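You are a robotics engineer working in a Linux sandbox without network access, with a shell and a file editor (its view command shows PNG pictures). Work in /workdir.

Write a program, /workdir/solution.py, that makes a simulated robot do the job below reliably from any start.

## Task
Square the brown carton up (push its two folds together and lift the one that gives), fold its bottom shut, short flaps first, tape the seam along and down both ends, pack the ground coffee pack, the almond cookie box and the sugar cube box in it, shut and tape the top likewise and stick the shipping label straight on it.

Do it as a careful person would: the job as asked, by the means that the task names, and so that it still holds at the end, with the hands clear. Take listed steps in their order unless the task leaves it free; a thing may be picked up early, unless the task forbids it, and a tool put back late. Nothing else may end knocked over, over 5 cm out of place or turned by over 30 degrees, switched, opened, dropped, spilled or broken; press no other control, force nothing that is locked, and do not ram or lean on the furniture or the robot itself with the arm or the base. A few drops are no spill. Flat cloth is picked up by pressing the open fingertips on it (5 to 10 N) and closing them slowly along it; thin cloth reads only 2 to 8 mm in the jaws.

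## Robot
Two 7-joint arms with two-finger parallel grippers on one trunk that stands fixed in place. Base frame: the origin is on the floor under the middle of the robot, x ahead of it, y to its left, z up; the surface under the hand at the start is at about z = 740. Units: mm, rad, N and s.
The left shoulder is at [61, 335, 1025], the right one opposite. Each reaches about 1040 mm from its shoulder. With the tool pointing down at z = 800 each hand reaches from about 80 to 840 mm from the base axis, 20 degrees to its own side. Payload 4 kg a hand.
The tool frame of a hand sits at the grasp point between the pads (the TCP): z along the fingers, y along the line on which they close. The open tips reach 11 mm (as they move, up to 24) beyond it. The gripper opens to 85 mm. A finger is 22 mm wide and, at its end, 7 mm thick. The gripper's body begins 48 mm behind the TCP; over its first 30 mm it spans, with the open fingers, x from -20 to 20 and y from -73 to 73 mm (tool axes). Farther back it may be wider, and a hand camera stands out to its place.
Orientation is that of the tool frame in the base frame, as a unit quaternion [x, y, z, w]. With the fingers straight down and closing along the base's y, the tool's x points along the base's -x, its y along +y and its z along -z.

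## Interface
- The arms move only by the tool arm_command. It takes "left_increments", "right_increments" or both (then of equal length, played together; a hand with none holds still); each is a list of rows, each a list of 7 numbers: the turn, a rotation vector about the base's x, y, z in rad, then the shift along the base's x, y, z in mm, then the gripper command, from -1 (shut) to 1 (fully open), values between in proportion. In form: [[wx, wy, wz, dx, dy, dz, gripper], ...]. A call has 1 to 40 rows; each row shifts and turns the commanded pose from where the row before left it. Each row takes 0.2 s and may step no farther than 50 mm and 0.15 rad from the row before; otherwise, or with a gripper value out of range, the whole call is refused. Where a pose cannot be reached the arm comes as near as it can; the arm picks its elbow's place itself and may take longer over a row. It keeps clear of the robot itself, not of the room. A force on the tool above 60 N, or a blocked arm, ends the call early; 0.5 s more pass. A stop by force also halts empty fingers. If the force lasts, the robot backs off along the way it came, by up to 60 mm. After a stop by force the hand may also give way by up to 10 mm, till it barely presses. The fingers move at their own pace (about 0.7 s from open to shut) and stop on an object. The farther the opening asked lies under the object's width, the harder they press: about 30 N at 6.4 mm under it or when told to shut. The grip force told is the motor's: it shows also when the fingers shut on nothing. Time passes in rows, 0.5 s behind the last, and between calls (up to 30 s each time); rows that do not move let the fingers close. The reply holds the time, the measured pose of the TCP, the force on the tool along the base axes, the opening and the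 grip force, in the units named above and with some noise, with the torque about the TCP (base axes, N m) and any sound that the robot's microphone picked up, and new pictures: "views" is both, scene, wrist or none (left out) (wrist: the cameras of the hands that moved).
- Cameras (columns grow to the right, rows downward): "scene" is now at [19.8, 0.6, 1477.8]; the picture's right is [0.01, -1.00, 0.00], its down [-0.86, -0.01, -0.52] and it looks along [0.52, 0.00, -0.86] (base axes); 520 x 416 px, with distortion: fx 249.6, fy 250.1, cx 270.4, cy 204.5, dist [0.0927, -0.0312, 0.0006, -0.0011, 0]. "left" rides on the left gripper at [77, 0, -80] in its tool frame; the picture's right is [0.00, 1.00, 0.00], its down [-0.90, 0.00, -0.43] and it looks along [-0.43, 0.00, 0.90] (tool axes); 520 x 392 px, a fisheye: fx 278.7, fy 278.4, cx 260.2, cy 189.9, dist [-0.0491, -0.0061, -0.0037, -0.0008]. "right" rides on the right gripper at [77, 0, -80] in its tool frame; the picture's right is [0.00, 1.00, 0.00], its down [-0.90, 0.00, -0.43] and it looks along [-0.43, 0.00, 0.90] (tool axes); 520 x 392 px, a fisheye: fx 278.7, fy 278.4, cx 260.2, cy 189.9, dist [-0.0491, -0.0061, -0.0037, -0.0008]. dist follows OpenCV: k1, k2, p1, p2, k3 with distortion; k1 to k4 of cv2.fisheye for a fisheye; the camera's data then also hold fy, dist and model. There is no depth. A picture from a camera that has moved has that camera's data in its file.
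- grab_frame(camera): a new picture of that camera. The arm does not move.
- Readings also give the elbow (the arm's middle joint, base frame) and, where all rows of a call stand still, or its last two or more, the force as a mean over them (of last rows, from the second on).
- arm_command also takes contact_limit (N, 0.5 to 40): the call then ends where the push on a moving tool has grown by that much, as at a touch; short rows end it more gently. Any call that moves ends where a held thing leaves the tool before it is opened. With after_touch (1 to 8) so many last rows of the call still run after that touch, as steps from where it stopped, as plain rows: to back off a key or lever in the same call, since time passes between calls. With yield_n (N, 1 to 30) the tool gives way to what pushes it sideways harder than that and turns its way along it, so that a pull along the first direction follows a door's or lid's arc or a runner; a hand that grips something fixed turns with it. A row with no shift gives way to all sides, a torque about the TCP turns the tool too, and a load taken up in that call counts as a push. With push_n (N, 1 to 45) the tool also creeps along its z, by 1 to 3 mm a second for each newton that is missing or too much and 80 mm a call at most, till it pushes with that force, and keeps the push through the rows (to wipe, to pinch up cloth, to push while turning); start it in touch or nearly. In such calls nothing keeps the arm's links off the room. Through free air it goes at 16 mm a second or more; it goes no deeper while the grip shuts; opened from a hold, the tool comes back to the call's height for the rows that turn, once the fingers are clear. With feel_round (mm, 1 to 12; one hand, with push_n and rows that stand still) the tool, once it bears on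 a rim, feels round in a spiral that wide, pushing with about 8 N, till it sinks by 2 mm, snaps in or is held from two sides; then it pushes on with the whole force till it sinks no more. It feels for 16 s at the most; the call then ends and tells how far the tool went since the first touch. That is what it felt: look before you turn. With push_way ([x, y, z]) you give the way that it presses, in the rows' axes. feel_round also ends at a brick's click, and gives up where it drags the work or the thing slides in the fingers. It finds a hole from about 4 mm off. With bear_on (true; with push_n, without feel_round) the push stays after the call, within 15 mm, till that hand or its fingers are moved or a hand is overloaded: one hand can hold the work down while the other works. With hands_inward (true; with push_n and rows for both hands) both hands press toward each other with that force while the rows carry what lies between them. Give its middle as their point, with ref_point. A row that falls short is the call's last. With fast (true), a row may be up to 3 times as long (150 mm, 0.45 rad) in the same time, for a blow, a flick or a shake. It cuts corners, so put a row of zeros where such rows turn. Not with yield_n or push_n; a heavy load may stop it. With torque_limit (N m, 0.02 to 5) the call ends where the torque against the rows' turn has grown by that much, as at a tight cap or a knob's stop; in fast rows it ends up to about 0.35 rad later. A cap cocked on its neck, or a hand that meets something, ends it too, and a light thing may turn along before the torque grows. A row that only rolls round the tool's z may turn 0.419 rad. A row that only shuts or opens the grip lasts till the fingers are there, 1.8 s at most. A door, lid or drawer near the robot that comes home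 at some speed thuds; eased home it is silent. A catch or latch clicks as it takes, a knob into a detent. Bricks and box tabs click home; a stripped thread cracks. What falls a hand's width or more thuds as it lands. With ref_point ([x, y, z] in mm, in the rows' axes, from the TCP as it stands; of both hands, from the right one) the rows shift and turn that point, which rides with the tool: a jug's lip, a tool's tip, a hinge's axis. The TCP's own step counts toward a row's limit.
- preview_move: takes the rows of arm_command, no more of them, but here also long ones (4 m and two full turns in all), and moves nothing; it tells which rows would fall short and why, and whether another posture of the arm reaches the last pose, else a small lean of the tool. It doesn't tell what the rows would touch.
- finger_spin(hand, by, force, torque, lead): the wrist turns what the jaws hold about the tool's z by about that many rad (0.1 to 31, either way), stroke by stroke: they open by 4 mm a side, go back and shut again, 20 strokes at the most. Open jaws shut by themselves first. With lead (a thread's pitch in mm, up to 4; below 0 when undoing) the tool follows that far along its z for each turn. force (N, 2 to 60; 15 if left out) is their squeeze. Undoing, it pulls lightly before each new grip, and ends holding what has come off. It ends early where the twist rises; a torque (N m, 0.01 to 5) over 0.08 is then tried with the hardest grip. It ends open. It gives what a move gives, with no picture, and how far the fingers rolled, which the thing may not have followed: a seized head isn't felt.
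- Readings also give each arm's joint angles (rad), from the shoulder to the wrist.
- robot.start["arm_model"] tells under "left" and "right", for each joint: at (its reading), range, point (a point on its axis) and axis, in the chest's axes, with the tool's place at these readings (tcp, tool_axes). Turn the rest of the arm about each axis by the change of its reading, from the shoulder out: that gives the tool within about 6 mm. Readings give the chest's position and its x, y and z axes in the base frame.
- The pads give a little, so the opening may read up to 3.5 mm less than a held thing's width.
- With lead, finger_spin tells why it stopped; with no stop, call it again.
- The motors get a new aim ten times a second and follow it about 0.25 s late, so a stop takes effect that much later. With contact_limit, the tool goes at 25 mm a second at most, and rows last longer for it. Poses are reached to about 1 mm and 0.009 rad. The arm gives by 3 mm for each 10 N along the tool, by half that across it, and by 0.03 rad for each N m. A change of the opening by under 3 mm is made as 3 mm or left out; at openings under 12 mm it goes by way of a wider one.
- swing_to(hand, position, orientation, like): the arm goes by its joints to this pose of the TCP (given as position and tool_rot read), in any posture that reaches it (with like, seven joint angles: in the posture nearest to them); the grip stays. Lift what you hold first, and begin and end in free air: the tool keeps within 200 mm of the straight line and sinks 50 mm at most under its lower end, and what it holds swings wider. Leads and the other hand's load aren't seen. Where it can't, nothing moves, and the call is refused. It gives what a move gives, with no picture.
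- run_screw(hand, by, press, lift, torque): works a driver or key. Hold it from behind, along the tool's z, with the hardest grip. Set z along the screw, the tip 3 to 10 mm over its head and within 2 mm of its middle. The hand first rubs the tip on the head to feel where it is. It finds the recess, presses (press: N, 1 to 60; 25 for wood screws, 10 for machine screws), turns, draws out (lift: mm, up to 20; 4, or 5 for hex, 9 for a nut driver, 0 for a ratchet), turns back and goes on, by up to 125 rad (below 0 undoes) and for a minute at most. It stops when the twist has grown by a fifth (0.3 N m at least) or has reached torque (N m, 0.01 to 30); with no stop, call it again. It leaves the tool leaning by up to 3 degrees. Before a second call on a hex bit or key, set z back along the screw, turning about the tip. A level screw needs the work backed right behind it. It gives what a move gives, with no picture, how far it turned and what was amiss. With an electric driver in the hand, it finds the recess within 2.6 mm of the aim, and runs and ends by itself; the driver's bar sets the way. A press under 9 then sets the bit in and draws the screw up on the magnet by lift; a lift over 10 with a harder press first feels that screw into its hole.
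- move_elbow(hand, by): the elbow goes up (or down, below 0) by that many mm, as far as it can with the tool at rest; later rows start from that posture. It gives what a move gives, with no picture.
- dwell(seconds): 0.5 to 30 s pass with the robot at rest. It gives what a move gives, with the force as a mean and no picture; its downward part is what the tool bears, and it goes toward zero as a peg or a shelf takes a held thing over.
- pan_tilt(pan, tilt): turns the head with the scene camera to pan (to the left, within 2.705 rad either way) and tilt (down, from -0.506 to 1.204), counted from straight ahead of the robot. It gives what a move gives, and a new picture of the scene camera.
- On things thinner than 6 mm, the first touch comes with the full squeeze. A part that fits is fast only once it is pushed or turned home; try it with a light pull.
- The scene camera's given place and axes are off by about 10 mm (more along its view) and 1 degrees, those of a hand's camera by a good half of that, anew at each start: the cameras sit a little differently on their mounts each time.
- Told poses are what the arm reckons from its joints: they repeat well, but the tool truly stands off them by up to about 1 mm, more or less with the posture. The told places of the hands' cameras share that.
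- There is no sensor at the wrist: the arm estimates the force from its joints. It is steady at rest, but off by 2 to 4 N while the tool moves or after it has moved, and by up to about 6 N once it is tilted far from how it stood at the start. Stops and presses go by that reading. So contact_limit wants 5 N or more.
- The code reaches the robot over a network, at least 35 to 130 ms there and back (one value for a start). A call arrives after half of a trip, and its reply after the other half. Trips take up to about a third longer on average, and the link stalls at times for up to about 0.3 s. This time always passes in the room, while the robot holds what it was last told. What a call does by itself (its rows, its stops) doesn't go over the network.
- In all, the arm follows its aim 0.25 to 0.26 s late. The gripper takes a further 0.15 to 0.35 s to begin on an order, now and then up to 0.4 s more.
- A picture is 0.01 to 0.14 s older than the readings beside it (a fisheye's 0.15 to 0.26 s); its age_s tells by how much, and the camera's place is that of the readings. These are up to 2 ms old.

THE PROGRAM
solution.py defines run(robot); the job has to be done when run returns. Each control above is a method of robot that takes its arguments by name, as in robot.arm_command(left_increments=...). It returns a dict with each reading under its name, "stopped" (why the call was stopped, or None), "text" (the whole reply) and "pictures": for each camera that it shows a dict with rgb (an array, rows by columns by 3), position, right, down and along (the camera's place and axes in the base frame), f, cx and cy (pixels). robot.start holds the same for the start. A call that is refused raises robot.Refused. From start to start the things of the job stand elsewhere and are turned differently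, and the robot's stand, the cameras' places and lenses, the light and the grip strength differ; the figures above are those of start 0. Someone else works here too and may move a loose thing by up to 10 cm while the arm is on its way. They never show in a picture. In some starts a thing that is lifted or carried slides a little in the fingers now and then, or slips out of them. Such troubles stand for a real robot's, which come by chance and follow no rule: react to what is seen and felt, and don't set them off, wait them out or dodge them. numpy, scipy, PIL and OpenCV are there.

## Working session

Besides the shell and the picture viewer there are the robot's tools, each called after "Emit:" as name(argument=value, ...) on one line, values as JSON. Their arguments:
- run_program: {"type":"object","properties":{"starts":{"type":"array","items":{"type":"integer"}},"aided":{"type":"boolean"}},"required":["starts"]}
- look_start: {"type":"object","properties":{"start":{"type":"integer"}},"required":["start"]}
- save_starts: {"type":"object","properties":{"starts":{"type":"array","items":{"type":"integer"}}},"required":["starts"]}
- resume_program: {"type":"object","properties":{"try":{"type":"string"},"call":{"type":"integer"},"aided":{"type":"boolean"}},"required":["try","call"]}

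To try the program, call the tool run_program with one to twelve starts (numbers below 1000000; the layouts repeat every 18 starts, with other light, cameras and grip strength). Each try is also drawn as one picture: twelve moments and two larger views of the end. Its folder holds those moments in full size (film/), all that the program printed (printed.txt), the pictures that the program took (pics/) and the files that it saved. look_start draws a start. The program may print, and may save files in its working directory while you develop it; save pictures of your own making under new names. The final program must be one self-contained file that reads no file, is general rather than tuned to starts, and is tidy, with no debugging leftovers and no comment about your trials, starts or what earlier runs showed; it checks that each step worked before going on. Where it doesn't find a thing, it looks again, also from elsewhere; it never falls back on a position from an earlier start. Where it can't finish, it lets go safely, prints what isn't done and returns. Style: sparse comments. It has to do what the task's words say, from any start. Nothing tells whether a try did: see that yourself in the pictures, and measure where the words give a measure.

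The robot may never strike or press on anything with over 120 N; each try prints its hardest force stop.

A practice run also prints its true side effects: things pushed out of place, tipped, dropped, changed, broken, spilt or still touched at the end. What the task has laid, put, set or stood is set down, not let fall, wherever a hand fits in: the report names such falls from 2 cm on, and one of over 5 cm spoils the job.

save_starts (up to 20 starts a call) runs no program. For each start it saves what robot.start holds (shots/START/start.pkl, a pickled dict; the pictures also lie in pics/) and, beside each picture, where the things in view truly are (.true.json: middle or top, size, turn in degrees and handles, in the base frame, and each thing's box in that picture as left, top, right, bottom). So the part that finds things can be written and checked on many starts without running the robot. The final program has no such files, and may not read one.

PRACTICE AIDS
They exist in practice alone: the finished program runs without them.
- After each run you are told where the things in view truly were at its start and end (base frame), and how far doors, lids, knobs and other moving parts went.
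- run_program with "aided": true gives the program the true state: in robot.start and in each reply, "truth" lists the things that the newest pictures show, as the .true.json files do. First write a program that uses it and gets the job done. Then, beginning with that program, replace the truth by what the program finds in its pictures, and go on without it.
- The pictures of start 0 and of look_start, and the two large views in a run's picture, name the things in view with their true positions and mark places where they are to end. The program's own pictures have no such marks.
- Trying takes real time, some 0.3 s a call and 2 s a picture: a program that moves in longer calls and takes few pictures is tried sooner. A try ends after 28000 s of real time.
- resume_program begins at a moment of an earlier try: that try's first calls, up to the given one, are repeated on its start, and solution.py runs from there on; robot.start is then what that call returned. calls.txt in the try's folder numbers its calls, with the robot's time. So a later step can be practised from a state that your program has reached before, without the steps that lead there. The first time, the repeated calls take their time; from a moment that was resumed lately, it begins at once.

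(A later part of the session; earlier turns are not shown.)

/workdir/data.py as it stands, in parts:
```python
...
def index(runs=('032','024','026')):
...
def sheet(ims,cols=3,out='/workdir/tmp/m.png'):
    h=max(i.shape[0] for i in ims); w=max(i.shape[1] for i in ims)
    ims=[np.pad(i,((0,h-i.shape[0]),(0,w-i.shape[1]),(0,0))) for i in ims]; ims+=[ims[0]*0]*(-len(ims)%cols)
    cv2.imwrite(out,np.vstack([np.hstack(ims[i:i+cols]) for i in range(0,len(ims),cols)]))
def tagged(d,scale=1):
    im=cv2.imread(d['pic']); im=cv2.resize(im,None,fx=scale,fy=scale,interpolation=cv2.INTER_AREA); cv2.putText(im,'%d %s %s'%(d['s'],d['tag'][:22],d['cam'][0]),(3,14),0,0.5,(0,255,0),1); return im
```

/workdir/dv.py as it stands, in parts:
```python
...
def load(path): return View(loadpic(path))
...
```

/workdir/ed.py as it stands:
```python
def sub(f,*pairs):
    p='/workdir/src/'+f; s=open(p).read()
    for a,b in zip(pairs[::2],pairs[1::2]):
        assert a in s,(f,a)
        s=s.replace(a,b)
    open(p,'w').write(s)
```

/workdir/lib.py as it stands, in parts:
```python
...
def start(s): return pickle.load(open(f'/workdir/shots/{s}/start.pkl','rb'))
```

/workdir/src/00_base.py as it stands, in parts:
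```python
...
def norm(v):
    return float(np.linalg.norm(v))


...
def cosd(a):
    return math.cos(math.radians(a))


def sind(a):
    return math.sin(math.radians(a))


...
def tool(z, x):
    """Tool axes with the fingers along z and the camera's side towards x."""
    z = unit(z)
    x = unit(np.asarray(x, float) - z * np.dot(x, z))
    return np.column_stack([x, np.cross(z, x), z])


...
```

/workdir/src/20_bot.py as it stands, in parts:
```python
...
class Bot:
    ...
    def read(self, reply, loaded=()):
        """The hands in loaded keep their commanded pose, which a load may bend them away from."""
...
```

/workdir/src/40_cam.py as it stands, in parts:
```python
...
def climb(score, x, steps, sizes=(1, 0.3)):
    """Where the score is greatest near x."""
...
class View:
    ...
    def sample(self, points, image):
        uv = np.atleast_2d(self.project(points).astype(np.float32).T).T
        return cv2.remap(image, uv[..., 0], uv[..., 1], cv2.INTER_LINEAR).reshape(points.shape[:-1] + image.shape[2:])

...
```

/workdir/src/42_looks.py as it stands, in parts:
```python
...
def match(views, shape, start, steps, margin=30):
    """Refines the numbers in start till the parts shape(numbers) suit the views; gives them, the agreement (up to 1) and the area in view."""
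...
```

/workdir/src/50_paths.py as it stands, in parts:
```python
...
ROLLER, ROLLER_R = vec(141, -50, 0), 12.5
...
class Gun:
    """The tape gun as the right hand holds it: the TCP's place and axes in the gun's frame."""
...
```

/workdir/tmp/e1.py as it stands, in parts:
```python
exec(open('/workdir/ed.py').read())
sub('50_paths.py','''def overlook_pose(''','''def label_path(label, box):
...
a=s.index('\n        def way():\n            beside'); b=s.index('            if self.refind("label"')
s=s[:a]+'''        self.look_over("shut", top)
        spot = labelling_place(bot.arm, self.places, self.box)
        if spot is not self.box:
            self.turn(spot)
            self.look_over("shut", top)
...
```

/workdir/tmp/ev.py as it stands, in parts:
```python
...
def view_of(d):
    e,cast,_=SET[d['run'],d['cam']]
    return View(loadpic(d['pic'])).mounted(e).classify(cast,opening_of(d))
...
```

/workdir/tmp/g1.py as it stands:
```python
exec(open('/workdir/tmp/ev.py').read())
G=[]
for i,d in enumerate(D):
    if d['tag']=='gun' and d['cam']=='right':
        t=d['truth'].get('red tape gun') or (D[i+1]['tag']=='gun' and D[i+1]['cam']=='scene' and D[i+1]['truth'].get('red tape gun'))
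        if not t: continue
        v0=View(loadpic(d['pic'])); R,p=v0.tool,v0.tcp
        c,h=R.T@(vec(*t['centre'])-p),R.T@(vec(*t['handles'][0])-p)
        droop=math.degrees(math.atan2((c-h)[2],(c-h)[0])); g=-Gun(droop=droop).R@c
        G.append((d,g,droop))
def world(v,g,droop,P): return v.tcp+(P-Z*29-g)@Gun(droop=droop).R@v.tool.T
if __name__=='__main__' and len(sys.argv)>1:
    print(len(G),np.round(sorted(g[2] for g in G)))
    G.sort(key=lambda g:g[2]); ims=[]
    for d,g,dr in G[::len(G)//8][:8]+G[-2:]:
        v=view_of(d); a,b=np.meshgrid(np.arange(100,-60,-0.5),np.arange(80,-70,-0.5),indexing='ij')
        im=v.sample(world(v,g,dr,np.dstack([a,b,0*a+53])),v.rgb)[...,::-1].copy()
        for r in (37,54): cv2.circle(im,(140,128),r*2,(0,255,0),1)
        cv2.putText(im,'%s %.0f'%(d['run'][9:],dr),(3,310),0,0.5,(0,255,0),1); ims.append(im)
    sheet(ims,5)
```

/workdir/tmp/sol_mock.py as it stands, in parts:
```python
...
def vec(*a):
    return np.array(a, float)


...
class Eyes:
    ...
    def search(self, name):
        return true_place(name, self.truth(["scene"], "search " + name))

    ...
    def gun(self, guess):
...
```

View /workdir/tmp/m.png

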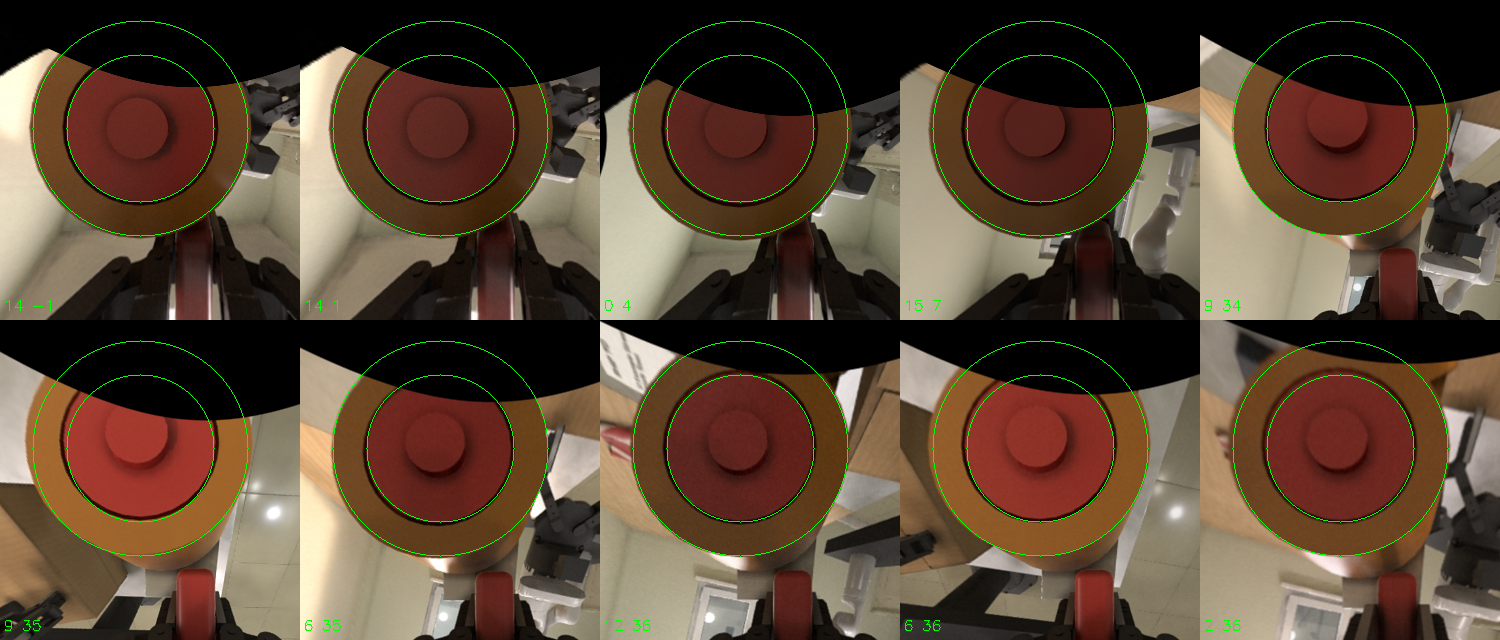

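```bash
cd /workdir; cat > tmp/g2.py <<'E'
import sys; sys.argv=sys.argv[:1]
exec(open('/workdir/tmp/g1.py').read())
VV=[(view_of(d),g,dr) for d,g,dr in G]
for v,_,_ in VV: v.log=np.log(cv2.GaussianBlur(v.rgb.astype(np.float32),(0,0),0.8)+6); v.ok=v.maps['any']
t=np.arange(0,360,5); circ=np.c_[np.cos(np.radians(t)),np.sin(np.radians(t)),0*t]
def edge(v,g,dr,c,r,z,w=0.5,sign=0):
    P=world(v,g,dr,vec(*c,z)+np.array([circ*(r-w),circ*(r+w)])); a,b=v.sample(P,v.log); ok=v.sample(P,v.ok).min(0)>0.99
    d=np.linalg.norm(a-b,axis=1) if not sign else sign*(b-a).sum(1)/1.7
    return (np.tanh(d/0.4)*ok).sum()/max(ok.sum(),20)
for nm,r,z,sg in (('boss',15,58,-1),('hub',36.5,54,-1),('core',39,53,1),('rim',54,53,0)):
    for w in (1.2,0.6):
        f=lambda x:np.mean([edge(v,g,dr,x[:2],x[2],x[3],w,sg) for v,g,dr in VV[::2]])
        x=climb(f,(36,10,r,z) if w>1 else x,(1,1,1,1.5),(1,))
    print(nm,x,f(x))
print(np.array([[dr,*g] for v,g,dr in sorted(VV,key=lambda a:a[2])])[[0,8,15,22,25,26,28,30,31,40,50,60]].round(1).tolist())
E
python3 tmp/g2.py
```

```text
boss [36.29  9.95 14.06 58.41] 0.5105134861138997
hub [36.16 10.02 36.17 54.48] 0.7267447466747162
core [36.72  9.97 38.69 54.5 ] 0.7640618254586037
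rim [36.19  9.74 54.31 54.65] 0.7498715322841022
[[-0.8, -42.3, -16.8, 1.1], [1.0, -42.8, -17.7, 1.6], [3.8, -44.1, -17.4, 1.5], [6.8, -45.1, -17.9, 1.4], [7.3, -45.7, -17.4, 0.6], [20.3, -48.8, -17.5, 9.1], [21.3, -51.0, -17.7, -2.4], [22.8, -50.3, -17.0, 8.4], [33.9, -54.0, -17.1, -6.2], [34.8, -54.6, -17.0, -5.7], [35.4, -54.9, -17.0, -5.4], [35.8, -55.6, -16.6, -6.2]]
```

```bash
cd /workdir; cat >> src/42_looks.py <<'E'


def gun_in_hand(view):
    """How the gun sits in the hand, from the circles on its roll, and how sharp they are."""
    log = np.log(cv2.GaussianBlur(view.rgb.astype(np.float32), (0, 0), 0.8) + 6)
    circle = vec(*[(cosd(t), sind(t), 0) for t in range(0, 360, 5)])
    radii, heights = vec(14.1, 36.2, 38.7, 54.3)[:, None, None], vec(3.9, 0, 0, 0)[:, None, None]

    def world(x, points):
        return view.tcp + (x[:3] + points @ Gun(droop=x[3]).R) @ view.tool.T

    def colours(x):
        return sum(view.sample(world(x, circle * r), view.maps[kind]).mean() * w for kind, r, w in (("red", 33, 1), ("orange", 43, 1), ("orange", 50, 1), ("orange", 59, -0.5)))

    def sharpness(x, width):
        points = world(x, np.array([circle * (radii + w) + Z * heights for w in (-width, width)]))
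        inside, outside = view.sample(points.reshape(2, -1, 3), log).reshape(2, 4, -1, 3)
        seen = view.sample(points.reshape(2, -1, 3), view.maps["any"]).min(0).reshape(4, -1) > 0.99
        step = np.vstack([(outside - inside)[:3].sum(-1) * [[-1], [-1], [1]], np.abs(outside - inside)[3].sum(-1)])
        return float(((np.tanh(step / 0.7) * seen).sum(1) / np.maximum(seen.sum(1), 25)).mean())
    x = max(((a, 27, z, droop) for a in range(48, 105, 4) for z in range(-40, 61, 4) for droop in (0, 18, 36)), key=lambda x: colours(vec(*x)))
    x = climb(colours, x, (3, 2, 3, 6), (1,))
    x = max((climb(lambda x: sharpness(x, 1.2), (*x[:3], droop), (1.5, 1.5, 1.5, 3)) for droop in (3, 14, 25, 35)), key=lambda x: sharpness(x, 1.2))
    x = climb(lambda x: sharpness(x, 0.5), x, (0.5, 0.5, 0.5, 1.5))
    return Gun(vec(36.3, 10, 25.5) - Gun(droop=x[3]).R @ x[:3], x[3]), sharpness(x, 0.8)
E
cat > tmp/g3.py <<'E'
import sys,time; sys.argv=sys.argv[:1]
exec(open('/workdir/tmp/g1.py').read())
E=[]
for d,g,dr in G:
    v=view_of(d); t=time.time(); gun,q=gun_in_hand(v); T=Gun(g,dr)
    e=T.R@(gun.R.T@(ROLLER-gun.p)-T.R.T@(ROLLER-T.p)); E.append([dr,gun.droop-dr,*e,q])
    if abs(E[-1][1])>2 or norm(e)>5: print(d['run'],np.array(E[-1]))
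E=np.array(E); print(time.time()-t)
for m in (E[:,0]<10,E[:,0]>10): print(np.median(E[m],0),E[m].std(0),E[m][:,-1].min())
E
cat lib.py | head -12; python3 tmp/g3.py
```

```text
import glob,pickle,os,sys,json
os.chdir('/workdir/tmp')
src=''.join(open(f).read() for f in sorted(glob.glob('/workdir/src/[0-9]*.py')) if '45_truth' not in f)
exec(src)
exec(open('/workdir/src/45_truth.py').read().split('\n\nclass Eyes:')[0])
os.chdir('/workdir')
def start(s): return pickle.load(open(f'/workdir/shots/{s}/start.pkl','rb'))
024_start14 [   0.75    8.06   -5.36  -59.76 -113.04    0.06]
024_start14 [   0.47   28.02   18.73  -34.5  -138.01    0.09]
024_start14 [  0.98  12.57  16.57 -61.71  24.16   0.04]
024_start17 [ 35.69   6.19 -61.55 -56.52  32.37   0.11]
024_start17 [ 35.41 -32.14 -55.   -56.32 107.52   0.03]
024_start17 [ 35.66   1.37 -50.58 -54.1   47.84   0.03]
024_start17 [ 35.01 -13.17 -44.67 -58.48  73.01   0.07]
024_start17 [ 35.08 -31.33 -49.79 -51.92 105.42   0.15]
024_start17 [ 34.39   2.39 -50.35 -55.94  41.95   0.08]
024_start9 [ 34.79 -27.95 -51.09 -50.33  95.23   0.11]
024_start9 [ 34.26  -5.6  -49.9  -49.67  55.63   0.14]
024_start9 [ 33.97 -38.34 -51.46 -52.82 120.78   0.12]
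026_start14 [   0.21   19.89  -15.96  -39.79 -121.59    0.13]
026_start14 [ -0.19   1.38  -0.28 -39.33 -89.22   0.15]
026_start14 [  -0.78   33.1   -36.95  -47.91 -144.21    0.06]
026_start9 [ 35.8  -35.64 -54.31 -51.03 111.69   0.15]
026_start9 [ 35.81 -26.71 -51.31 -51.87  96.     0.2 ]
026_start9 [ 35.12 -33.81 -51.97 -55.25 111.49   0.14]
032_start0 [  3.82   3.15  20.66 -55.78  17.63   0.08]
032_start0 [  3.56  -3.64  25.3  -56.82  32.05   0.09]
032_start0 [  3.88 -10.02  27.16 -57.48  42.56   0.12]
032_start1 [  6.84  -2.85  25.88 -58.7   35.53   0.06]
032_start1 [ 21.34  -7.07 -10.01 -55.01  61.49   0.21]
032_start1 [ 21.15  19.23 -28.89 -54.03  13.92   0.16]
032_start1 [  6.3   -5.85  25.45 -55.87  45.55   0.09]
032_start1 [ 34.08 -29.77 -36.05 -57.65 124.27   0.13]
032_start1 [ 34.23 -32.24 -37.65 -59.19 132.83   0.2 ]
032_start12 [ 34.68  -9.64 -27.29 -49.62  89.56   0.13]
032_start12 [ 34.95 -31.5  -32.18 -46.16 131.11   0.19]
032_start12 [ 33.87 -34.11 -31.91 -44.23 131.36   0.27]
032_start12 [ 35.68  -8.16 -29.4  -50.63  90.19   0.1 ]
032_start12 [ 35.68 -30.16 -35.46 -51.42 126.29   0.21]
032_start12 [ 35.66 -12.91 -34.45 -56.02  87.46   0.28]
032_start13 [   1.24   19.66   -8.29  -54.98 -123.45    0.05]
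032_start13 [   1.8     7.32   11.59  -51.9  -104.29    0.08]
032_start13 [   1.62   25.58   -4.33  -53.95 -129.86    0.1 ]
032_start13 [  0.98   4.54  -3.13 -55.1  -94.07   0.06]
032_start13 [  0.88   3.72  15.   -52.02 -96.73   0.1 ]
032_start13 [   0.57   20.97    7.61  -51.53 -117.96    0.1 ]
032_start15 [  2.15   3.75  25.86 -54.64  20.08   0.1 ]
032_start15 [  4.06  22.55   9.6  -53.83  -8.56   0.13]
032_start15 [  3.78  -4.97  26.64 -54.86  41.13   0.14]
032_start15 [  6.99  -5.53  26.11 -54.51  47.99   0.07]
032_start15 [  7.05   4.35  19.36 -55.93  26.35   0.15]
032_start15 [  7.35  20.19   6.72 -56.34   0.86   0.12]
032_start2 [  4.34  -4.5   26.43 -56.71  39.04   0.09]
032_start2 [  4.18  20.77   6.44 -55.69  -6.81   0.12]
032_start2 [  4.09   0.66  20.33 -56.57  27.72   0.1 ]
032_start2 [ 36.21 -22.63 -63.74 -58.53 124.25   0.12]
032_start2 [ 36.21 -21.6  -28.88 -55.62 135.32   0.15]
032_start2 [ 36.35 -33.25 -69.62 -58.55 138.62   0.08]
032_start3 [ 34.79 -29.22 -26.37 -54.32 113.11   0.03]
032_start3 [ 34.73 -37.81 -31.31 -54.88 130.52   0.09]
032_start3 [ 34.63 -32.48 -27.58 -54.18 121.71   0.12]
032_start3 [ 35.51 -26.94 -28.35 -55.93 109.42   0.05]
032_start5 [ 35.49 -29.08 -32.29 -55.01 118.1    0.06]
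032_start5 [ 35.83 -30.89 -29.64 -54.48 122.05   0.16]
032_start6 [ 35.76 -19.83 -41.94 -54.48  93.68   0.12]
032_start6 [ 35.2  -29.4  -46.15 -54.55 108.29   0.22]
032_start6 [ 35.16 -30.3  -48.38 -54.57 116.41   0.17]
032_start6 [ 36.26  -1.88 -35.41 -54.6   62.4    0.06]
032_start6 [ 35.39 -37.8  -42.25 -57.35 126.52   0.22]
032_start6 [ 35.23 -24.12 -36.45 -55.75 102.76   0.18]
032_start8 [ 20.26  -8.48 -18.9  -54.47  62.92   0.16]
032_start8 [ 22.7   -7.99 -17.51 -55.94  70.23   0.17]
032_start8 [ 22.85   0.54 -18.55 -51.26  50.46   0.14]
0.3856642246246338
[  2.85   4.44  15.79 -55.04  -2.98   0.09] [ 2.43 12.06 15.77  6.23 72.    0.03] 0.04421715887756632
[ 35.14 -27.44 -36.25 -54.56 107.91   0.14] [ 4.54 14.37 13.39  3.18 31.82  0.06] 0.028698657279691415
```

```bash
cd /workdir; sed -i 's/x = max(((a, 27, z, droop)/x = max(((a, -27, z, droop)/' src/42_looks.py; python3 tmp/g3.py | tail -12
```

```text
032_start0 [  3.88  34.81 -33.77  -0.15 -54.54   0.3 ]
032_start2 [  4.09  30.49 -29.98   0.22 -49.68   0.34]
032_start3 [ 34.63 -21.24  -8.67 -11.47  30.18   0.22]
032_start3 [ 35.51 -18.86  -4.12  -7.42  15.54   0.17]
032_start6 [35.39 -4.49 -0.86  0.15  5.69  0.32]
0.39101266860961914
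[ 2.85 -0.19  0.32 -0.    0.52  0.91] [ 2.43  8.79  8.62  0.61 14.15  0.16] 0.2965143868769371
[35.14 -0.15  0.26 -0.1  -0.09  0.91] [4.54 4.45 1.61 2.17 5.68 0.18] 0.16924387359802645
```

```bash
cd /workdir; cat > tmp/g4.py <<'E'
import sys,time; sys.argv=sys.argv[:1]
exec(open('/workdir/tmp/g1.py').read())
E=[];ims=[]
for d,g,dr in G:
    v=view_of(d); gun,q=gun_in_hand(v); T=Gun(g,dr)
    e=T.R@(gun.R.T@(ROLLER-gun.p)-T.R.T@(ROLLER-T.p)); E.append([dr,gun.droop-dr,*e,q])
    if q<0.7:
        print(d['run'],np.array(E[-1])); m=np.dstack([v.maps['any']*0,(v.maps['orange']>0)*255,(v.maps['red']>0)*255]).astype(np.uint8); ims.append(cv2.resize(np.vstack([v.rgb[...,::-1],m]),None,fx=0.5,fy=0.5))
E=np.array(E); E=E[E[:,-1]>0.7]
for m in (E[:,0]<10,E[:,0]>10): print(np.median(E[m],0),E[m].std(0),np.abs(E[m]).max(0))
if ims: sheet(ims,5)
E
python3 tmp/g4.py | tail -12
```

```text
032_start0 [  3.88  34.81 -33.77  -0.15 -54.54   0.3 ]
032_start2 [  4.09  30.49 -29.98   0.22 -49.68   0.34]
032_start3 [ 34.63 -21.24  -8.67 -11.47  30.18   0.22]
032_start3 [ 35.51 -18.86  -4.12  -7.42  15.54   0.17]
032_start6 [35.39 -4.49 -0.86  0.15  5.69  0.32]
[ 1.98 -0.2   0.38 -0.    0.86  0.92] [2.51 0.38 0.55 0.63 1.44 0.04] [7.35 0.86 1.37 1.25 3.31 0.96]
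[35.12  0.    0.29 -0.03 -0.19  0.91] [4.69 0.53 0.5  0.54 1.74 0.03] [36.35  1.3   1.28  1.18  4.33  0.97]
```

View /workdir/tmp/m.png

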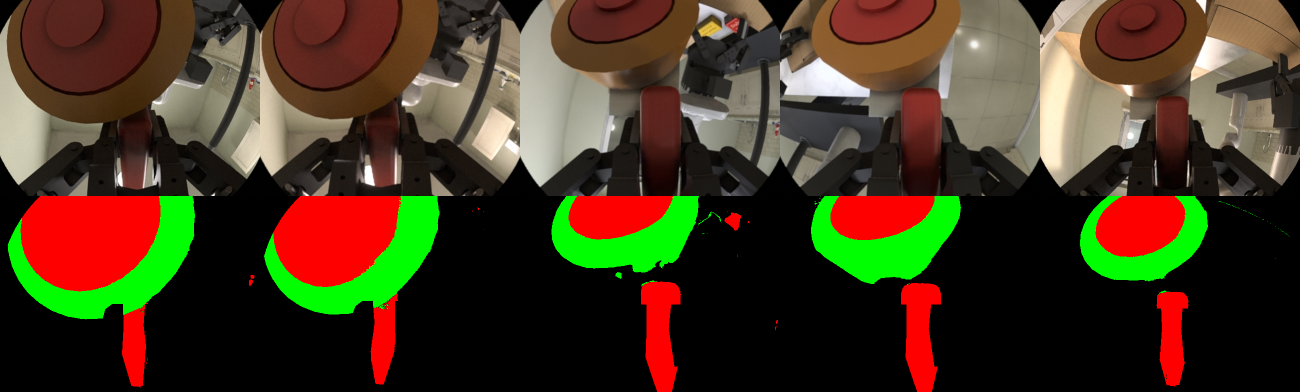

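```bash
cd /workdir; python3 - <<'E'
exec(open('/workdir/ed.py').read())
s=open('src/42_looks.py').read()
i=s.index('    x = max(((a, -27'); j=s.index('    x = climb(lambda x: sharpness(x, 0.5)')
s=s[:i]+'''    fits = []
    for droop in (2, 13, 24, 35):
        x = max(itertools.product(range(48, 105, 5), [-27], range(-40, 61, 5)), key=lambda x: colours(vec(*x, droop)))
        x = climb(lambda x: colours(vec(*x, droop)), x, (3, 2, 3), (1,))
        fits.append(climb(lambda x: sharpness(x, 1.2), (*x, droop), (2, 1.5, 2, 3)))
    x = max(fits, key=lambda x: sharpness(x, 1.2))
'''+s[j:]
s=s.replace('(("red", 33, 1), ("orange", 43, 1), ("orange", 50, 1), ("orange", 59, -0.5))','rings')
s=s.replace('''
    def world(x, points):''','''    rings = (("red", 28, 1), ("red", 35, 1), ("orange", 41, 1), ("orange", 46, 1), ("orange", 52, 1), ("orange", 57, -0.5))

    def world(x, points):''')
open('src/42_looks.py','w').write(s)
E
python3 tmp/g4.py | tail
```

```text
[ 2.85 -0.33  0.29 -0.01  1.03  0.93] [2.43 0.43 0.58 0.61 1.45 0.04] [7.35 0.9  1.35 1.27 3.37 0.96]
[35.14  0.03  0.27  0.01 -0.28  0.91] [4.54 0.54 0.53 0.61 1.78 0.03] [36.35  1.43  1.31  2.01  4.28  0.97]
```

```bash
cd /workdir; grep -l "left the tool" runs/*/log.txt 2>/dev/null | tr '\n' ' '; echo; grep -h "left the tool" runs/03*/log.txt | cut -c1-220 | head -20; grep FAILED runs/032*/log.txt | cut -c1-200; python3 - <<'E'
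exec(open('/workdir/data.py').read())
D=index(('032',))
for run in sorted(set(d['run'] for d in D)):
    last={}
    for d in D:
        if d['run']!=run: continue
        for n,t in d['truth'].items():
            if 'centre' in t and 'flap' not in n and 'wall' not in n and n!='brown carton':
                if n in last and d['tag'].startswith('find') and 15<norm(vec(*t['centre'])-last[n])<125 and abs(t['centre'][2]-last[n][2])<5: print(run,d['call'],d['tag'],n,np.round(vec(*t['centre'])-last[n]))
                last[n]=vec(*t['centre'])
E
```

```text
runs/009_start76/log.txt runs/013_start4/log.txt runs/013_start40/log.txt runs/015_start4/log.txt runs/016_start22/log.txt runs/016_start4/log.txt runs/016_start40/log.txt runs/022_start22/log.txt runs/023_start14/log.txt runs/023_start22/log.txt runs/023_start9/log.txt runs/024_start14/log.txt runs/024_start17/log.txt runs/024_start9/log.txt runs/026_start14/log.txt runs/026_start9/log.txt runs/027_start9/log.txt runs/028_start9/log.txt runs/032_start0/log.txt runs/032_start1/log.txt runs/032_start12/log.txt runs/032_start13/log.txt runs/032_start15/log.txt runs/032_start2/log.txt runs/032_start3/log.txt runs/032_start5/log.txt runs/032_start6/log.txt runs/032_start8/log.txt 
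#58 carry:1130 t=109 |l 486,-94,873 F1,-2,-3 w60 |r 553,-291,873 F-2,0,1 w59 STOP row 3 (left hand): the held thing left the tool; the commanded pose is now the measured one
#111 tape:1260 t=202 |l 423,-208,948 F-1,0,-2 w85 |r 546,-192,1114 F0,0,-3 w22 STOP row 3 (left hand): the held thing left the tool; the commanded pose is now the measured one
#147 carry:1126 t=272 |l 465,-37,985 F1,-2,-2 w61 |r 474,-222,984 F-1,-1,-1 w59 STOP row 26 (right hand): the held thing left the tool; the commanded pose is now the measured one
#51 carry:1130 t=101 |l 485,-95,873 F1,-1,-0 w60 |r 552,-291,872 F2,0,2 w60 STOP row 3 (left hand): the held thing left the tool; the commanded pose is now the measured one
#78 shut:1180 t=160 |l 464,-186,934 F-1,1,3 w60 |r 490,-258,954 F0,-4,6 w61 STOP row 9 (left hand): the held thing left the tool; the commanded pose is now the measured one
#104 tape:1260 t=203 |l 406,-210,948 F1,-2,1 w85 |r 528,-191,1120 F2,1,-2 w22 STOP row 3 (left hand): the held thing left the tool; the commanded pose is now the measured one
#143 carry:1130 t=280 |l 453,-140,828 F0,-1,-1 w60 |r 506,-340,828 F1,-0,1 w60 STOP row 3 (left hand): the held thing left the tool; the commanded pose is now the measured one
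#239 tape:1260 t=462 |l 424,-241,882 F0,-0,-0 w85 |r 544,-221,1055 F1,-0,-1 w22 STOP row 3 (left hand): the held thing left the tool; the commanded pose is now the measured one
#88 carry:1130 t=176 |l 485,-95,872 F-1,-1,-2 w60 |r 553,-292,873 F-1,-1,-2 w60 STOP row 3 (left hand): the held thing left the tool; the commanded pose is now the measured one
#137 tape:1260 t=260 |l 418,-212,950 F3,-1,-1 w85 |r 539,-190,1123 F1,-1,-7 w22 STOP row 3 (left hand): the held thing left the tool; the commanded pose is now the measured one
#178 carry:1130 t=342 |l 420,-124,828 F4,-1,-1 w60 |r 500,-316,829 F-1,0,-3 w60 STOP row 3 (left hand): the held thing left the tool; the commanded pose is now the measured one
#282 tape:1260 t=523 |l 396,-216,885 F2,1,-1 w85 |r 515,-186,1054 F1,-1,-6 w22 STOP row 3 (left hand): the held thing left the tool; the commanded pose is now the measured one
#43 carry:1130 t=99 |l 484,-95,872 F-1,-2,2 w60 |r 554,-292,873 F-0,-2,3 w60 STOP row 3 (left hand): the held thing left the tool; the commanded pose is now the measured one
#99 tape:1260 t=193 |l 420,-207,950 F0,1,1 w85 |r 543,-191,1114 F1,-3,2 w22 STOP row 3 (left hand): the held thing left the tool; the commanded pose is now the measured one
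#137 carry:1126 t=266 |l 468,-36,988 F-1,-0,3 w60 |r 476,-223,986 F0,-6,2 w60 STOP row 29 (left hand): the held thing left the tool; the commanded pose is now the measured one
#142 carry:1130 t=275 |l 441,-101,828 F-0,-1,2 w60 |r 498,-298,828 F1,0,4 w60 STOP row 3 (left hand): the held thing left the tool; the commanded pose is now the measured one
#244 tape:1260 t=446 |l 418,-189,886 F1,0,-0 w85 |r 544,-182,1043 F0,-4,5 w22 STOP row 3 (left hand): the held thing left the tool; the commanded pose is now the measured one
#50 carry:1130 t=90 |l 485,-96,873 F-0,0,4 w60 |r 553,-291,872 F-1,-0,2 w60 STOP row 3 (left hand): the held thing left the tool; the commanded pose is now the measured one
#109 tape:1260 t=196 |l 408,-221,949 F-0,-2,1 w85 |r 530,-202,1114 F-0,-2,-1 w22 STOP row 3 (left hand): the held thing left the tool; the commanded pose is now the measured one
#150 carry:1130 t=274 |l 458,-119,828 F-0,-1,2 w59 |r 503,-320,829 F-0,-2,0 w59 STOP row 3 (right hand): the held thing left the tool; the commanded pose is now the measured one
runs/032_start0/log.txt:FAILED a hand ran into something | run:1419 flip:1144 carry:1126 both:444 play:434
runs/032_start1/log.txt:FAILED a pose is out of reach | run:1419 label:1387 shift:447 go:441 play:436
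runs/032_start10/log.txt:FAILED the hands don't hold the carton | run:1419 stand:1137 carry:1125
runs/032_start12/log.txt:FAILED an arm can't change its posture | run:1419 label:1378 travel:501 swing:479
runs/032_start3/log.txt:FAILED an arm can't change its posture | run:1419 <lambda>:1405 tape:1242 travel:501 swing:479
runs/032_start5/log.txt:FAILED a pose is out of reach | run:1419 <lambda>:1403 tape:1260 play:436
runs/032_start8/log.txt:FAILED the held thing slipped out | run:1419 pack:1350 pick:1332 go:441 play:430
032_start12 19 find ground coffee pack ground coffee pack [-29.   1.   0.]
032_start12 231 find sugar cube box sugar cube box [16. 26.  0.]
032_start15 203 find sugar cube box sugar cube box [-24. -15.   0.]
032_start2 212 find sugar cube box sugar cube box [-28.  -1.   0.]
032_start3 209 find sugar cube box sugar cube box [-29.   0.   0.]
032_start6 189 find sugar cube box sugar cube box [-53.   0.   0.]
```

```bash
cd /workdir; python3 - <<'E'
exec(open('/workdir/data.py').read())
D=index(('032',))
L=[d for d in D if d['s'] in (2,13) and re.match('held|peek label down|peek stowed|find label',d['tag']) and d['cam']!='scene']
L=[d for d in L if d['s']==2 or 'label' in d['tag'] or 'sugar' in d['tag']]
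print(len(L)); sheet([tagged(d,0.58) for d in L[:15]],5)
E
```

```text
13
```

View /workdir/tmp/m.png

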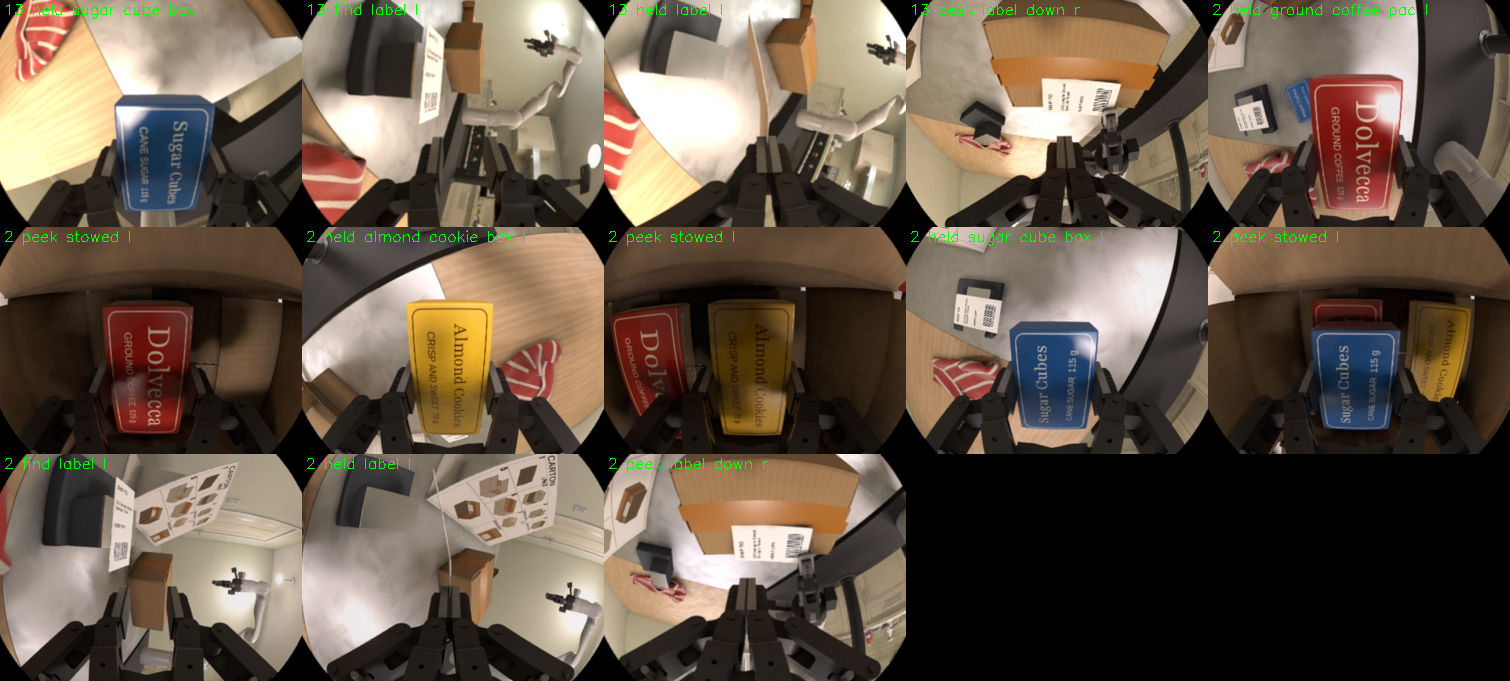

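```bash
cd /workdir; cat ed.py; cat mock.py | head -70; python3 - <<'E'
import pickle
s=pickle.load(open('shots/0/start.pkl','rb')); print([k for k in s if not k.startswith(('left','right'))]); print({k:v for k,v in s['pictures']['scene'].items() if k!='rgb'})
E
```

```text
def sub(f,*pairs):
    p='/workdir/src/'+f; s=open(p).read()
    for a,b in zip(pairs[::2],pairs[1::2]):
        assert a in s,(f,a)
        s=s.replace(a,b)
    open(p,'w').write(s)
"""Kinematic stand-in: python3 mock.py DROOP S... ; reports unreachable rows, near misses with things and between the hands."""
import sys,json,numpy as np,importlib.util,os,time
os.environ['MOCK_DROOP']=sys.argv[1]
from scipy.spatial.transform import Rotation as Rot
from scipy.spatial import cKDTree
import dv,maps
LEAF=json.load(open('/workdir/tmp/leaf.json')) if os.path.exists('/workdir/tmp/leaf.json') else {}
class Refused(Exception): pass
class Mock:
    Refused=Refused
    def __init__(s,n,m):
        s.m=m; s.start=dv.start(n); T=maps.layout(n)
        if 'carton leaflet' not in T: T['carton leaflet']=LEAF.get(str(n%18)) or dict(centre=[max(p[0] for p in maps.rect(T['brown carton']['centre'],T['brown carton']['yaw'],-100,240,-120,120))+130,-250,873],yaw=-90)
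        s.start['truth']=[dict(t,name=k) for k,t in T.items()]; s.t=0; s.tp=0; s.n=0; s.pics=0; s.notes={}; s.swings=[]
        s.arm={h:m.Arm(s.start,h) for h in m.HANDS}; s.q={h:s.arm[h].at.copy() for h in m.HANDS}
        s.p={h:np.array(s.start[h+'_position']) for h in m.HANDS}; s.R={h:Rot.from_quat(s.start[h+'_tool_rot']).as_matrix() for h in m.HANDS}; s.w={h:85 for h in m.HANDS}
    def note(s,kind,v):
        k=(s.m.dbg_where(),kind); s.notes[k]=min(s.notes.get(k,1e9),v)
    def reply(s,stop=None,heard=''):
        r=dict(s.start); r.update(text='',t=s.t,stopped=stop,heard=heard); s.n+=1; w=s.m.dbg_where().split(':')[0]; job=s.m.JOB[0]
        for h in s.m.HANDS:
            r[h+'_position']=list(s.p[h]); r[h+'_tool_rot']=list(Rot.from_matrix(s.R[h]).as_quat()); r[h+'_joint angles']=list(s.q[h])
            r[h+'_grip_width']=21 if w=='fetch_gun' and s.w[h]==0 else s.w[h]+6 if w=='pick' else s.w[h]
            r[h+'_elbow']=list(s.arm[h].forward(s.q[h])[2][3]); F=np.zeros(3)
            if w=='carry' and np.linalg.norm(s.p['left']-s.p['right'])<200: F[1]=12*s.m.SIDE[h]
            if w=='shut' and s.p[h][2]<(920 if job.box and 'ground coffee pack' in job.places else 854): F[2]=23
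            r[h+'_wrist_force']=list(F)
        return r
    def check(s,hands):
        m=s.m; job=m.JOB[0]; pts={h:m.hand_points((s.p[h],s.R[h],s.w[h])) for h in m.HANDS}; w=m.dbg_where().split(':')[0]
        d=cKDTree(pts['left']).query(pts['right'])[0].min()
        if d<(4 if w in('shut','tape') else 12 if w=='square' else 20): s.note('hands',d)
        A,B=(s.arm[h].forward(s.q[h])[2] for h in m.HANDS); L=np.linspace(0,1,8)[:,None]
        seg=lambda P,t:np.vstack([P[3]+(P[5]-P[3])*L,P[5]+(t-P[5])*L*0.55])
        d=cKDTree(seg(A,s.p['left'])).query(seg(B,s.p['right']))[0].min()
        if d<125: s.note('arms',d)
        for h in hands:
            if pts[h][:,2].min()<741: s.note(h+' table',pts[h][:,2].min()-740)
            for n,p in [*job.places.items()]+[('open carton',job.box)]*(w in('pick','drag') and job.box is not None):
                if n=='flat carton' or (n=='tape gun' and w in('fetch_gun','return_gun','tape') and h=='right') or (n in m.GOODS and w in('pick','put_down','drag') and np.linalg.norm((p.c-s.p[h])[:2])<60) or (n=='label' and w=='label'): continue
                key=(n,id(p))
                if key not in s.rooms: s.rooms[key]=(m.Room({n:p}),p)
                g=s.rooms[key][0].gap(pts[h])
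                if g<4: s.note(h+' '+n,g)
    rooms={}
    def arm_command(s,**k):
        m=s.m; hs=[h for h in m.HANDS if k.get(h+'_increments')]; ln={len(k[h+'_increments']) for h in hs}; assert len(ln)==1; n=ln.pop(); assert 1<=n<=40
        for i in range(n):
            for h in hs:
                r=k[h+'_increments'][i]; a=np.array(r[:3]); d=np.array(r[3:6])
                assert np.linalg.norm(d)<=50 and np.linalg.norm(a)<=0.15 and abs(r[6])<=1,(h,r)
                s.p[h]=s.p[h]+d; s.R[h]=Rot.from_rotvec(a).as_matrix()@s.R[h]; s.w[h]=(r[6]+1)*42.5
                s.q[h],ok=s.arm[h].inverse(s.p[h],s.R[h],s.q[h])
                lim=np.nonzero(np.minimum(s.q[h]-s.arm[h].range[:,0],s.arm[h].range[:,1]-s.q[h])<0.01)[0]+1
                if not ok: s.note(h+' UNR %s'%lim,-np.linalg.norm(s.arm[h].forward(s.q[h])[0]-s.p[h]))
                elif len(lim): s.note(h+' limit %s'%lim,0)
                s.t+=(max(0.2,np.linalg.norm(d)/25) if 'contact_limit' in k else 0.2)/len(hs)
            s.check(hs)
        s.t+=0.6; w=m.dbg_where().split(':')[0]
        touch=k.get('contact_limit') in (6,8) and w in('square','tape') or w=='drag' and 'contact_limit' in k
        r=s.reply('row %d changed by'%n if touch else None,'rip snap')
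        job=m.JOB[0]
        if w=='tape' and abs(s.p['right'][2]-s.p['left'][2]-140)<40: r['right_position']=list(s.p['right']+job.box.e1*7)
        return r
    def swing_to(s,hand,position,orientation,like=None):
        s.p[hand]=np.array(position); s.R[hand]=Rot.from_quat(orientation).as_matrix(); q=s.q[hand]; s.q[hand],ok=s.arm[hand].inverse(s.p[hand],s.R[hand],like); s.t+=1+3*np.abs(q-s.q[hand]).max()
        s.swings.append('%s%s%.0f'%(s.m.dbg_where()[:4],hand[0].upper()+'!'*int(q[5]*s.q[hand][5]<0),np.abs(q-s.q[hand]).max()))
        return s.reply()
    def grab_frame(s,camera): s.t+=0.1; s.pics+=1; return s.reply()
    def dwell(s,seconds): s.t+=seconds; return s.reply()
['stopped', 'text', 't', 'chest position', 'chest axes', 'head pan, tilt', 'pictures', 'arm_model']
{'position': array([1.9800e+01, 6.0000e-01, 1.4778e+03]), 'right': array([ 0.0076, -1.    ,  0.    ]), 'down': array([-0.8556, -0.0065, -0.5177]), 'along': array([ 0.5177,  0.004 , -0.8556]), 'f': 249.6, 'cx': 270.4, 'cy': 204.5, 'fy': 250.1, 'dist': array([ 0.0927, -0.0312,  0.0006, -0.0011,  0.    ]), 'model': 'radial', 'age_s': 0.046}
```

```bash
cd /workdir; for s in 2 13; do ./tl 032_start$s 4 | head -24; done
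```

```text
   gun droop 4.3 grip [-43.5 -17.    1.2]
   roller 130.6 0.4 125.4 lean -11.9  aim 130.0 126.0  F [ 0.4 -0.3 -5.5]
   gun droop 4.3 grip [-43.1 -17.    0.9]
   roller 112.5 0.0 125.8 lean -12.9  aim 108.0 126.0  F [ 3.3  0.4 -4.9]
t=208  524,-109,1053 F4,3,-6 w22 heard=rip
   roller 110.8 -0.4 126.2 lean -13.3  aim 104.0 126.0  F [ 4.8  0.3 -5.6]
t=210  522,-109,1101 F3,0,-5 w22 heard=rip
   roller 109.1 0.7 174.3 lean -13.1  aim 104.0 173.0  F [ 2.4 -1.4 -5.3]
t=213  501,-121,1113 F2,2,4 w22 heard=rip
   roller 82.8 0.9 186.4 lean -12.7  aim 80.0 182.0  F [2.1 0.6 3.8]
   roller 81.0 1.1 186.4 lean -12.7  aim 78.0 182.4  F [1.8 0.5 5.1]
t=216  499,-122,1114 F-0,1,-4 w22 STOP row 3 (left hand): the held thing left the tool; the commande
   gun droop 4.1 grip [-44.2 -17.9   1.2]
t=224  431,-161,1113 F1,0,-1 w22 heard=rip, rip
   roller 2.6 1.1 185.4 lean -12.7  aim 0.0 182.4  F [ 0.9 -0.2 -1.2]
t=230  246,-269,1065 F1,0,-3 w22 heard=rip, rip, rip, rip
   roller -96.1 1.0 182.9 lean -51.0  aim -96.0 182.4  F [ 0.8 -0.2 -3.1]
   roller -119.4 1.1 168.8 lean -50.2  aim -117.0 170.0  F [-0.8  0.  -5. ]
t=235  232,-276,1053 F-4,-2,-6 w22 heard=rip
   roller -116.3 2.0 167.0 lean -49.3  aim -110.0 170.0  F [-4.2 -0.  -6.1]
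t=237  232,-276,1024 F-4,-3,-4 w22 heard=rip
   roller -115.5 2.4 138.2 lean -49.5  aim -110.0 141.0  F [-4.8 -0.5 -4.2]
t=239  232,-275,997 F-4,-2,-5 w22 heard=rip
   roller -115.2 2.5 111.8 lean -49.6  aim -110.0 114.0  F [-4.3  0.6 -5. ]
   gun droop 1.1 grip [-43.5 -17.7   1. ]
   roller 129.4 -1.1 125.7 lean -12.0  aim 130.0 126.0  F [-0.9 -2.  -1.4]
   gun droop 1.9 grip [-43.5 -16.9   1.8]
   roller 113.1 -0.2 126.4 lean -13.3  aim 108.0 126.0  F [ 2.8 -2.7  0.5]
t=185  571,-182,1053 F5,-2,2 w22 heard=rip
   roller 111.2 -0.8 126.0 lean -13.6  aim 104.6 126.0  F [ 4.4 -3.1  1.8]
t=188  570,-182,1101 F2,-2,1 w22 heard=rip
   roller 109.4 -0.6 174.3 lean -13.3  aim 104.6 173.0  F [ 1.6 -2.2  1.4]
t=191  545,-189,1113 F2,-1,8 w22 heard=rip
   roller 82.9 1.9 186.2 lean -13.0  aim 80.0 182.0  F [ 1.1 -1.7  7.8]
t=192  544,-190,1114 F2,-2,7 w22 heard=rip
   roller 80.0 1.0 186.3 lean -12.6  aim 78.0 182.2  F [ 1.4 -2.3  7.2]
t=193  543,-191,1114 F1,-3,2 w22 STOP row 3 (left hand): the held thing left the tool; the commanded
   gun droop 1.7 grip [-44.2 -17.4   1.4]
t=201  470,-215,1113 F1,-3,7 w22 heard=rip, rip
   roller 2.3 0.9 185.5 lean -12.6  aim 0.0 182.2  F [ 0.1 -2.8  6.7]
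t=208  268,-285,1066 F1,-4,1 w22 heard=rip, rip, rip, rip
   roller -96.6 -0.3 183.8 lean -51.1  aim -96.0 182.2  F [-0.7 -3.9  1.4]
t=211  248,-292,1052 F-0,-4,1 w22 heard=rip
   roller -119.5 -0.1 168.5 lean -50.2  aim -117.0 170.0  F [-1.4 -3.3  0.7]
t=213  254,-290,1054 F-5,-6,2 w22 heard=rip
   roller -115.9 0.6 168.3 lean -49.4  aim -110.0 170.0  F [-6.7 -4.4  1.8]
   roller -115.1 0.6 167.7 lean -49.2  aim -107.8 170.0  F [-7.1 -4.9  1.8]
t=216  255,-289,1025 F-5,-6,0 w22 heard=rip
```

```bash
cd /workdir; python3 - <<'E'
import re,glob
for f in sorted(glob.glob('runs/032_start*/log.txt')):
    s=open(f).read()
    for k in (4,9):
        m=re.search(r'== %d .*?(?=\n== |\Z)'%k,s,re.S)
        if not m: continue
        R=[tuple(map(float,x)) for x in re.findall(r'roller (\S+) (\S+) (\S+) lean (\S+)  aim (\S+) (\S+)',m[0])]
        top=176 if k==4 else 110
        far=[r for r in R if r[4]<110 and r[4]>90 and abs(r[5]-(top-50))<1]; near=[r for r in R if -114<r[4]<-90 and abs(r[5]-(top-6))<1]; dn=[r for r in R if r[4]<-90 and r[5]<top-20]
        print(f[14:-8],k,'far',[(r[0],r[4]) for r in far][-1:],'near',[(r[0],r[4]) for r in near][-1:],'ncut',len(dn)-4,re.findall(r'NO [A-Z]+.*',m[0]),'b %.0f %.0f'%(min(r[1] for r in R[:-1]),max(r[1] for r in R[:-1])) if len(R)>1 else '')
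E
```

```text
0 4 far [(111.9, 105.0)] near [(-115.5, -110.0)] ncut 1 [] b -2 2
1 4 far [(110.4, 103.6)] near [(-110.9, -104.9)] ncut 1 ['NO RIP down the near end'] b -1 3
1 9 far [(117.1, 108.0)] near [(-110.9, -106.0)] ncut 0 [] b -2 2
12 4 far [(111.4, 103.8)] near [(-116.0, -110.0)] ncut 1 [] b -1 2
12 9 far [(116.0, 108.0)] near [(-111.8, -110.0)] ncut 0 ['NO RIP onto the top', 'NO RIP down the near end'] b -1 3
13 4 far [(111.2, 104.6)] near [(-115.1, -107.8)] ncut 1 [] b -1 2
13 9 far [(115.1, 108.0)] near [(-112.2, -106.0)] ncut 0 [] b -1 2
15 4 far [(110.2, 103.4)] near [(-115.5, -110.0)] ncut 1 [] b -3 1
15 9 far [(116.1, 108.0)] near [(-109.9, -106.2)] ncut 0 ['NO RIP onto the top'] b -1 3
2 4 far [(110.8, 104.0)] near [(-116.3, -110.0)] ncut 1 [] b -0 2
2 9 far [(116.9, 108.0)] near [(-110.6, -106.0)] ncut 1 ['NO RIP onto the top', 'NO RIP down the near end', 'NO RIP down the near end'] b -2 2
3 4 far [(111.3, 104.2)] near [(-115.0, -110.0)] ncut 1 ['NO RIP down the near end'] b -2 3
3 9 far [] near [] ncut -4 [] 
5 4 far [(114.8, 108.0)] near [] ncut -4 ['NO RIP up the far end', 'NO RIP onto the top'] b -1 1
6 4 far [(112.1, 104.2)] near [(-115.5, -110.0)] ncut 1 ['NO RIP down the near end', 'NO RIP down the near end'] b -1 1
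6 9 far [(116.5, 108.0)] near [(-109.8, -106.2)] ncut 0 ['NO RIP onto the top'] b -2 1
8 4 far [(111.5, 104.7)] near [(-117.2, -110.0)] ncut 0 ['NO RIP down the near end'] b -1 3
```

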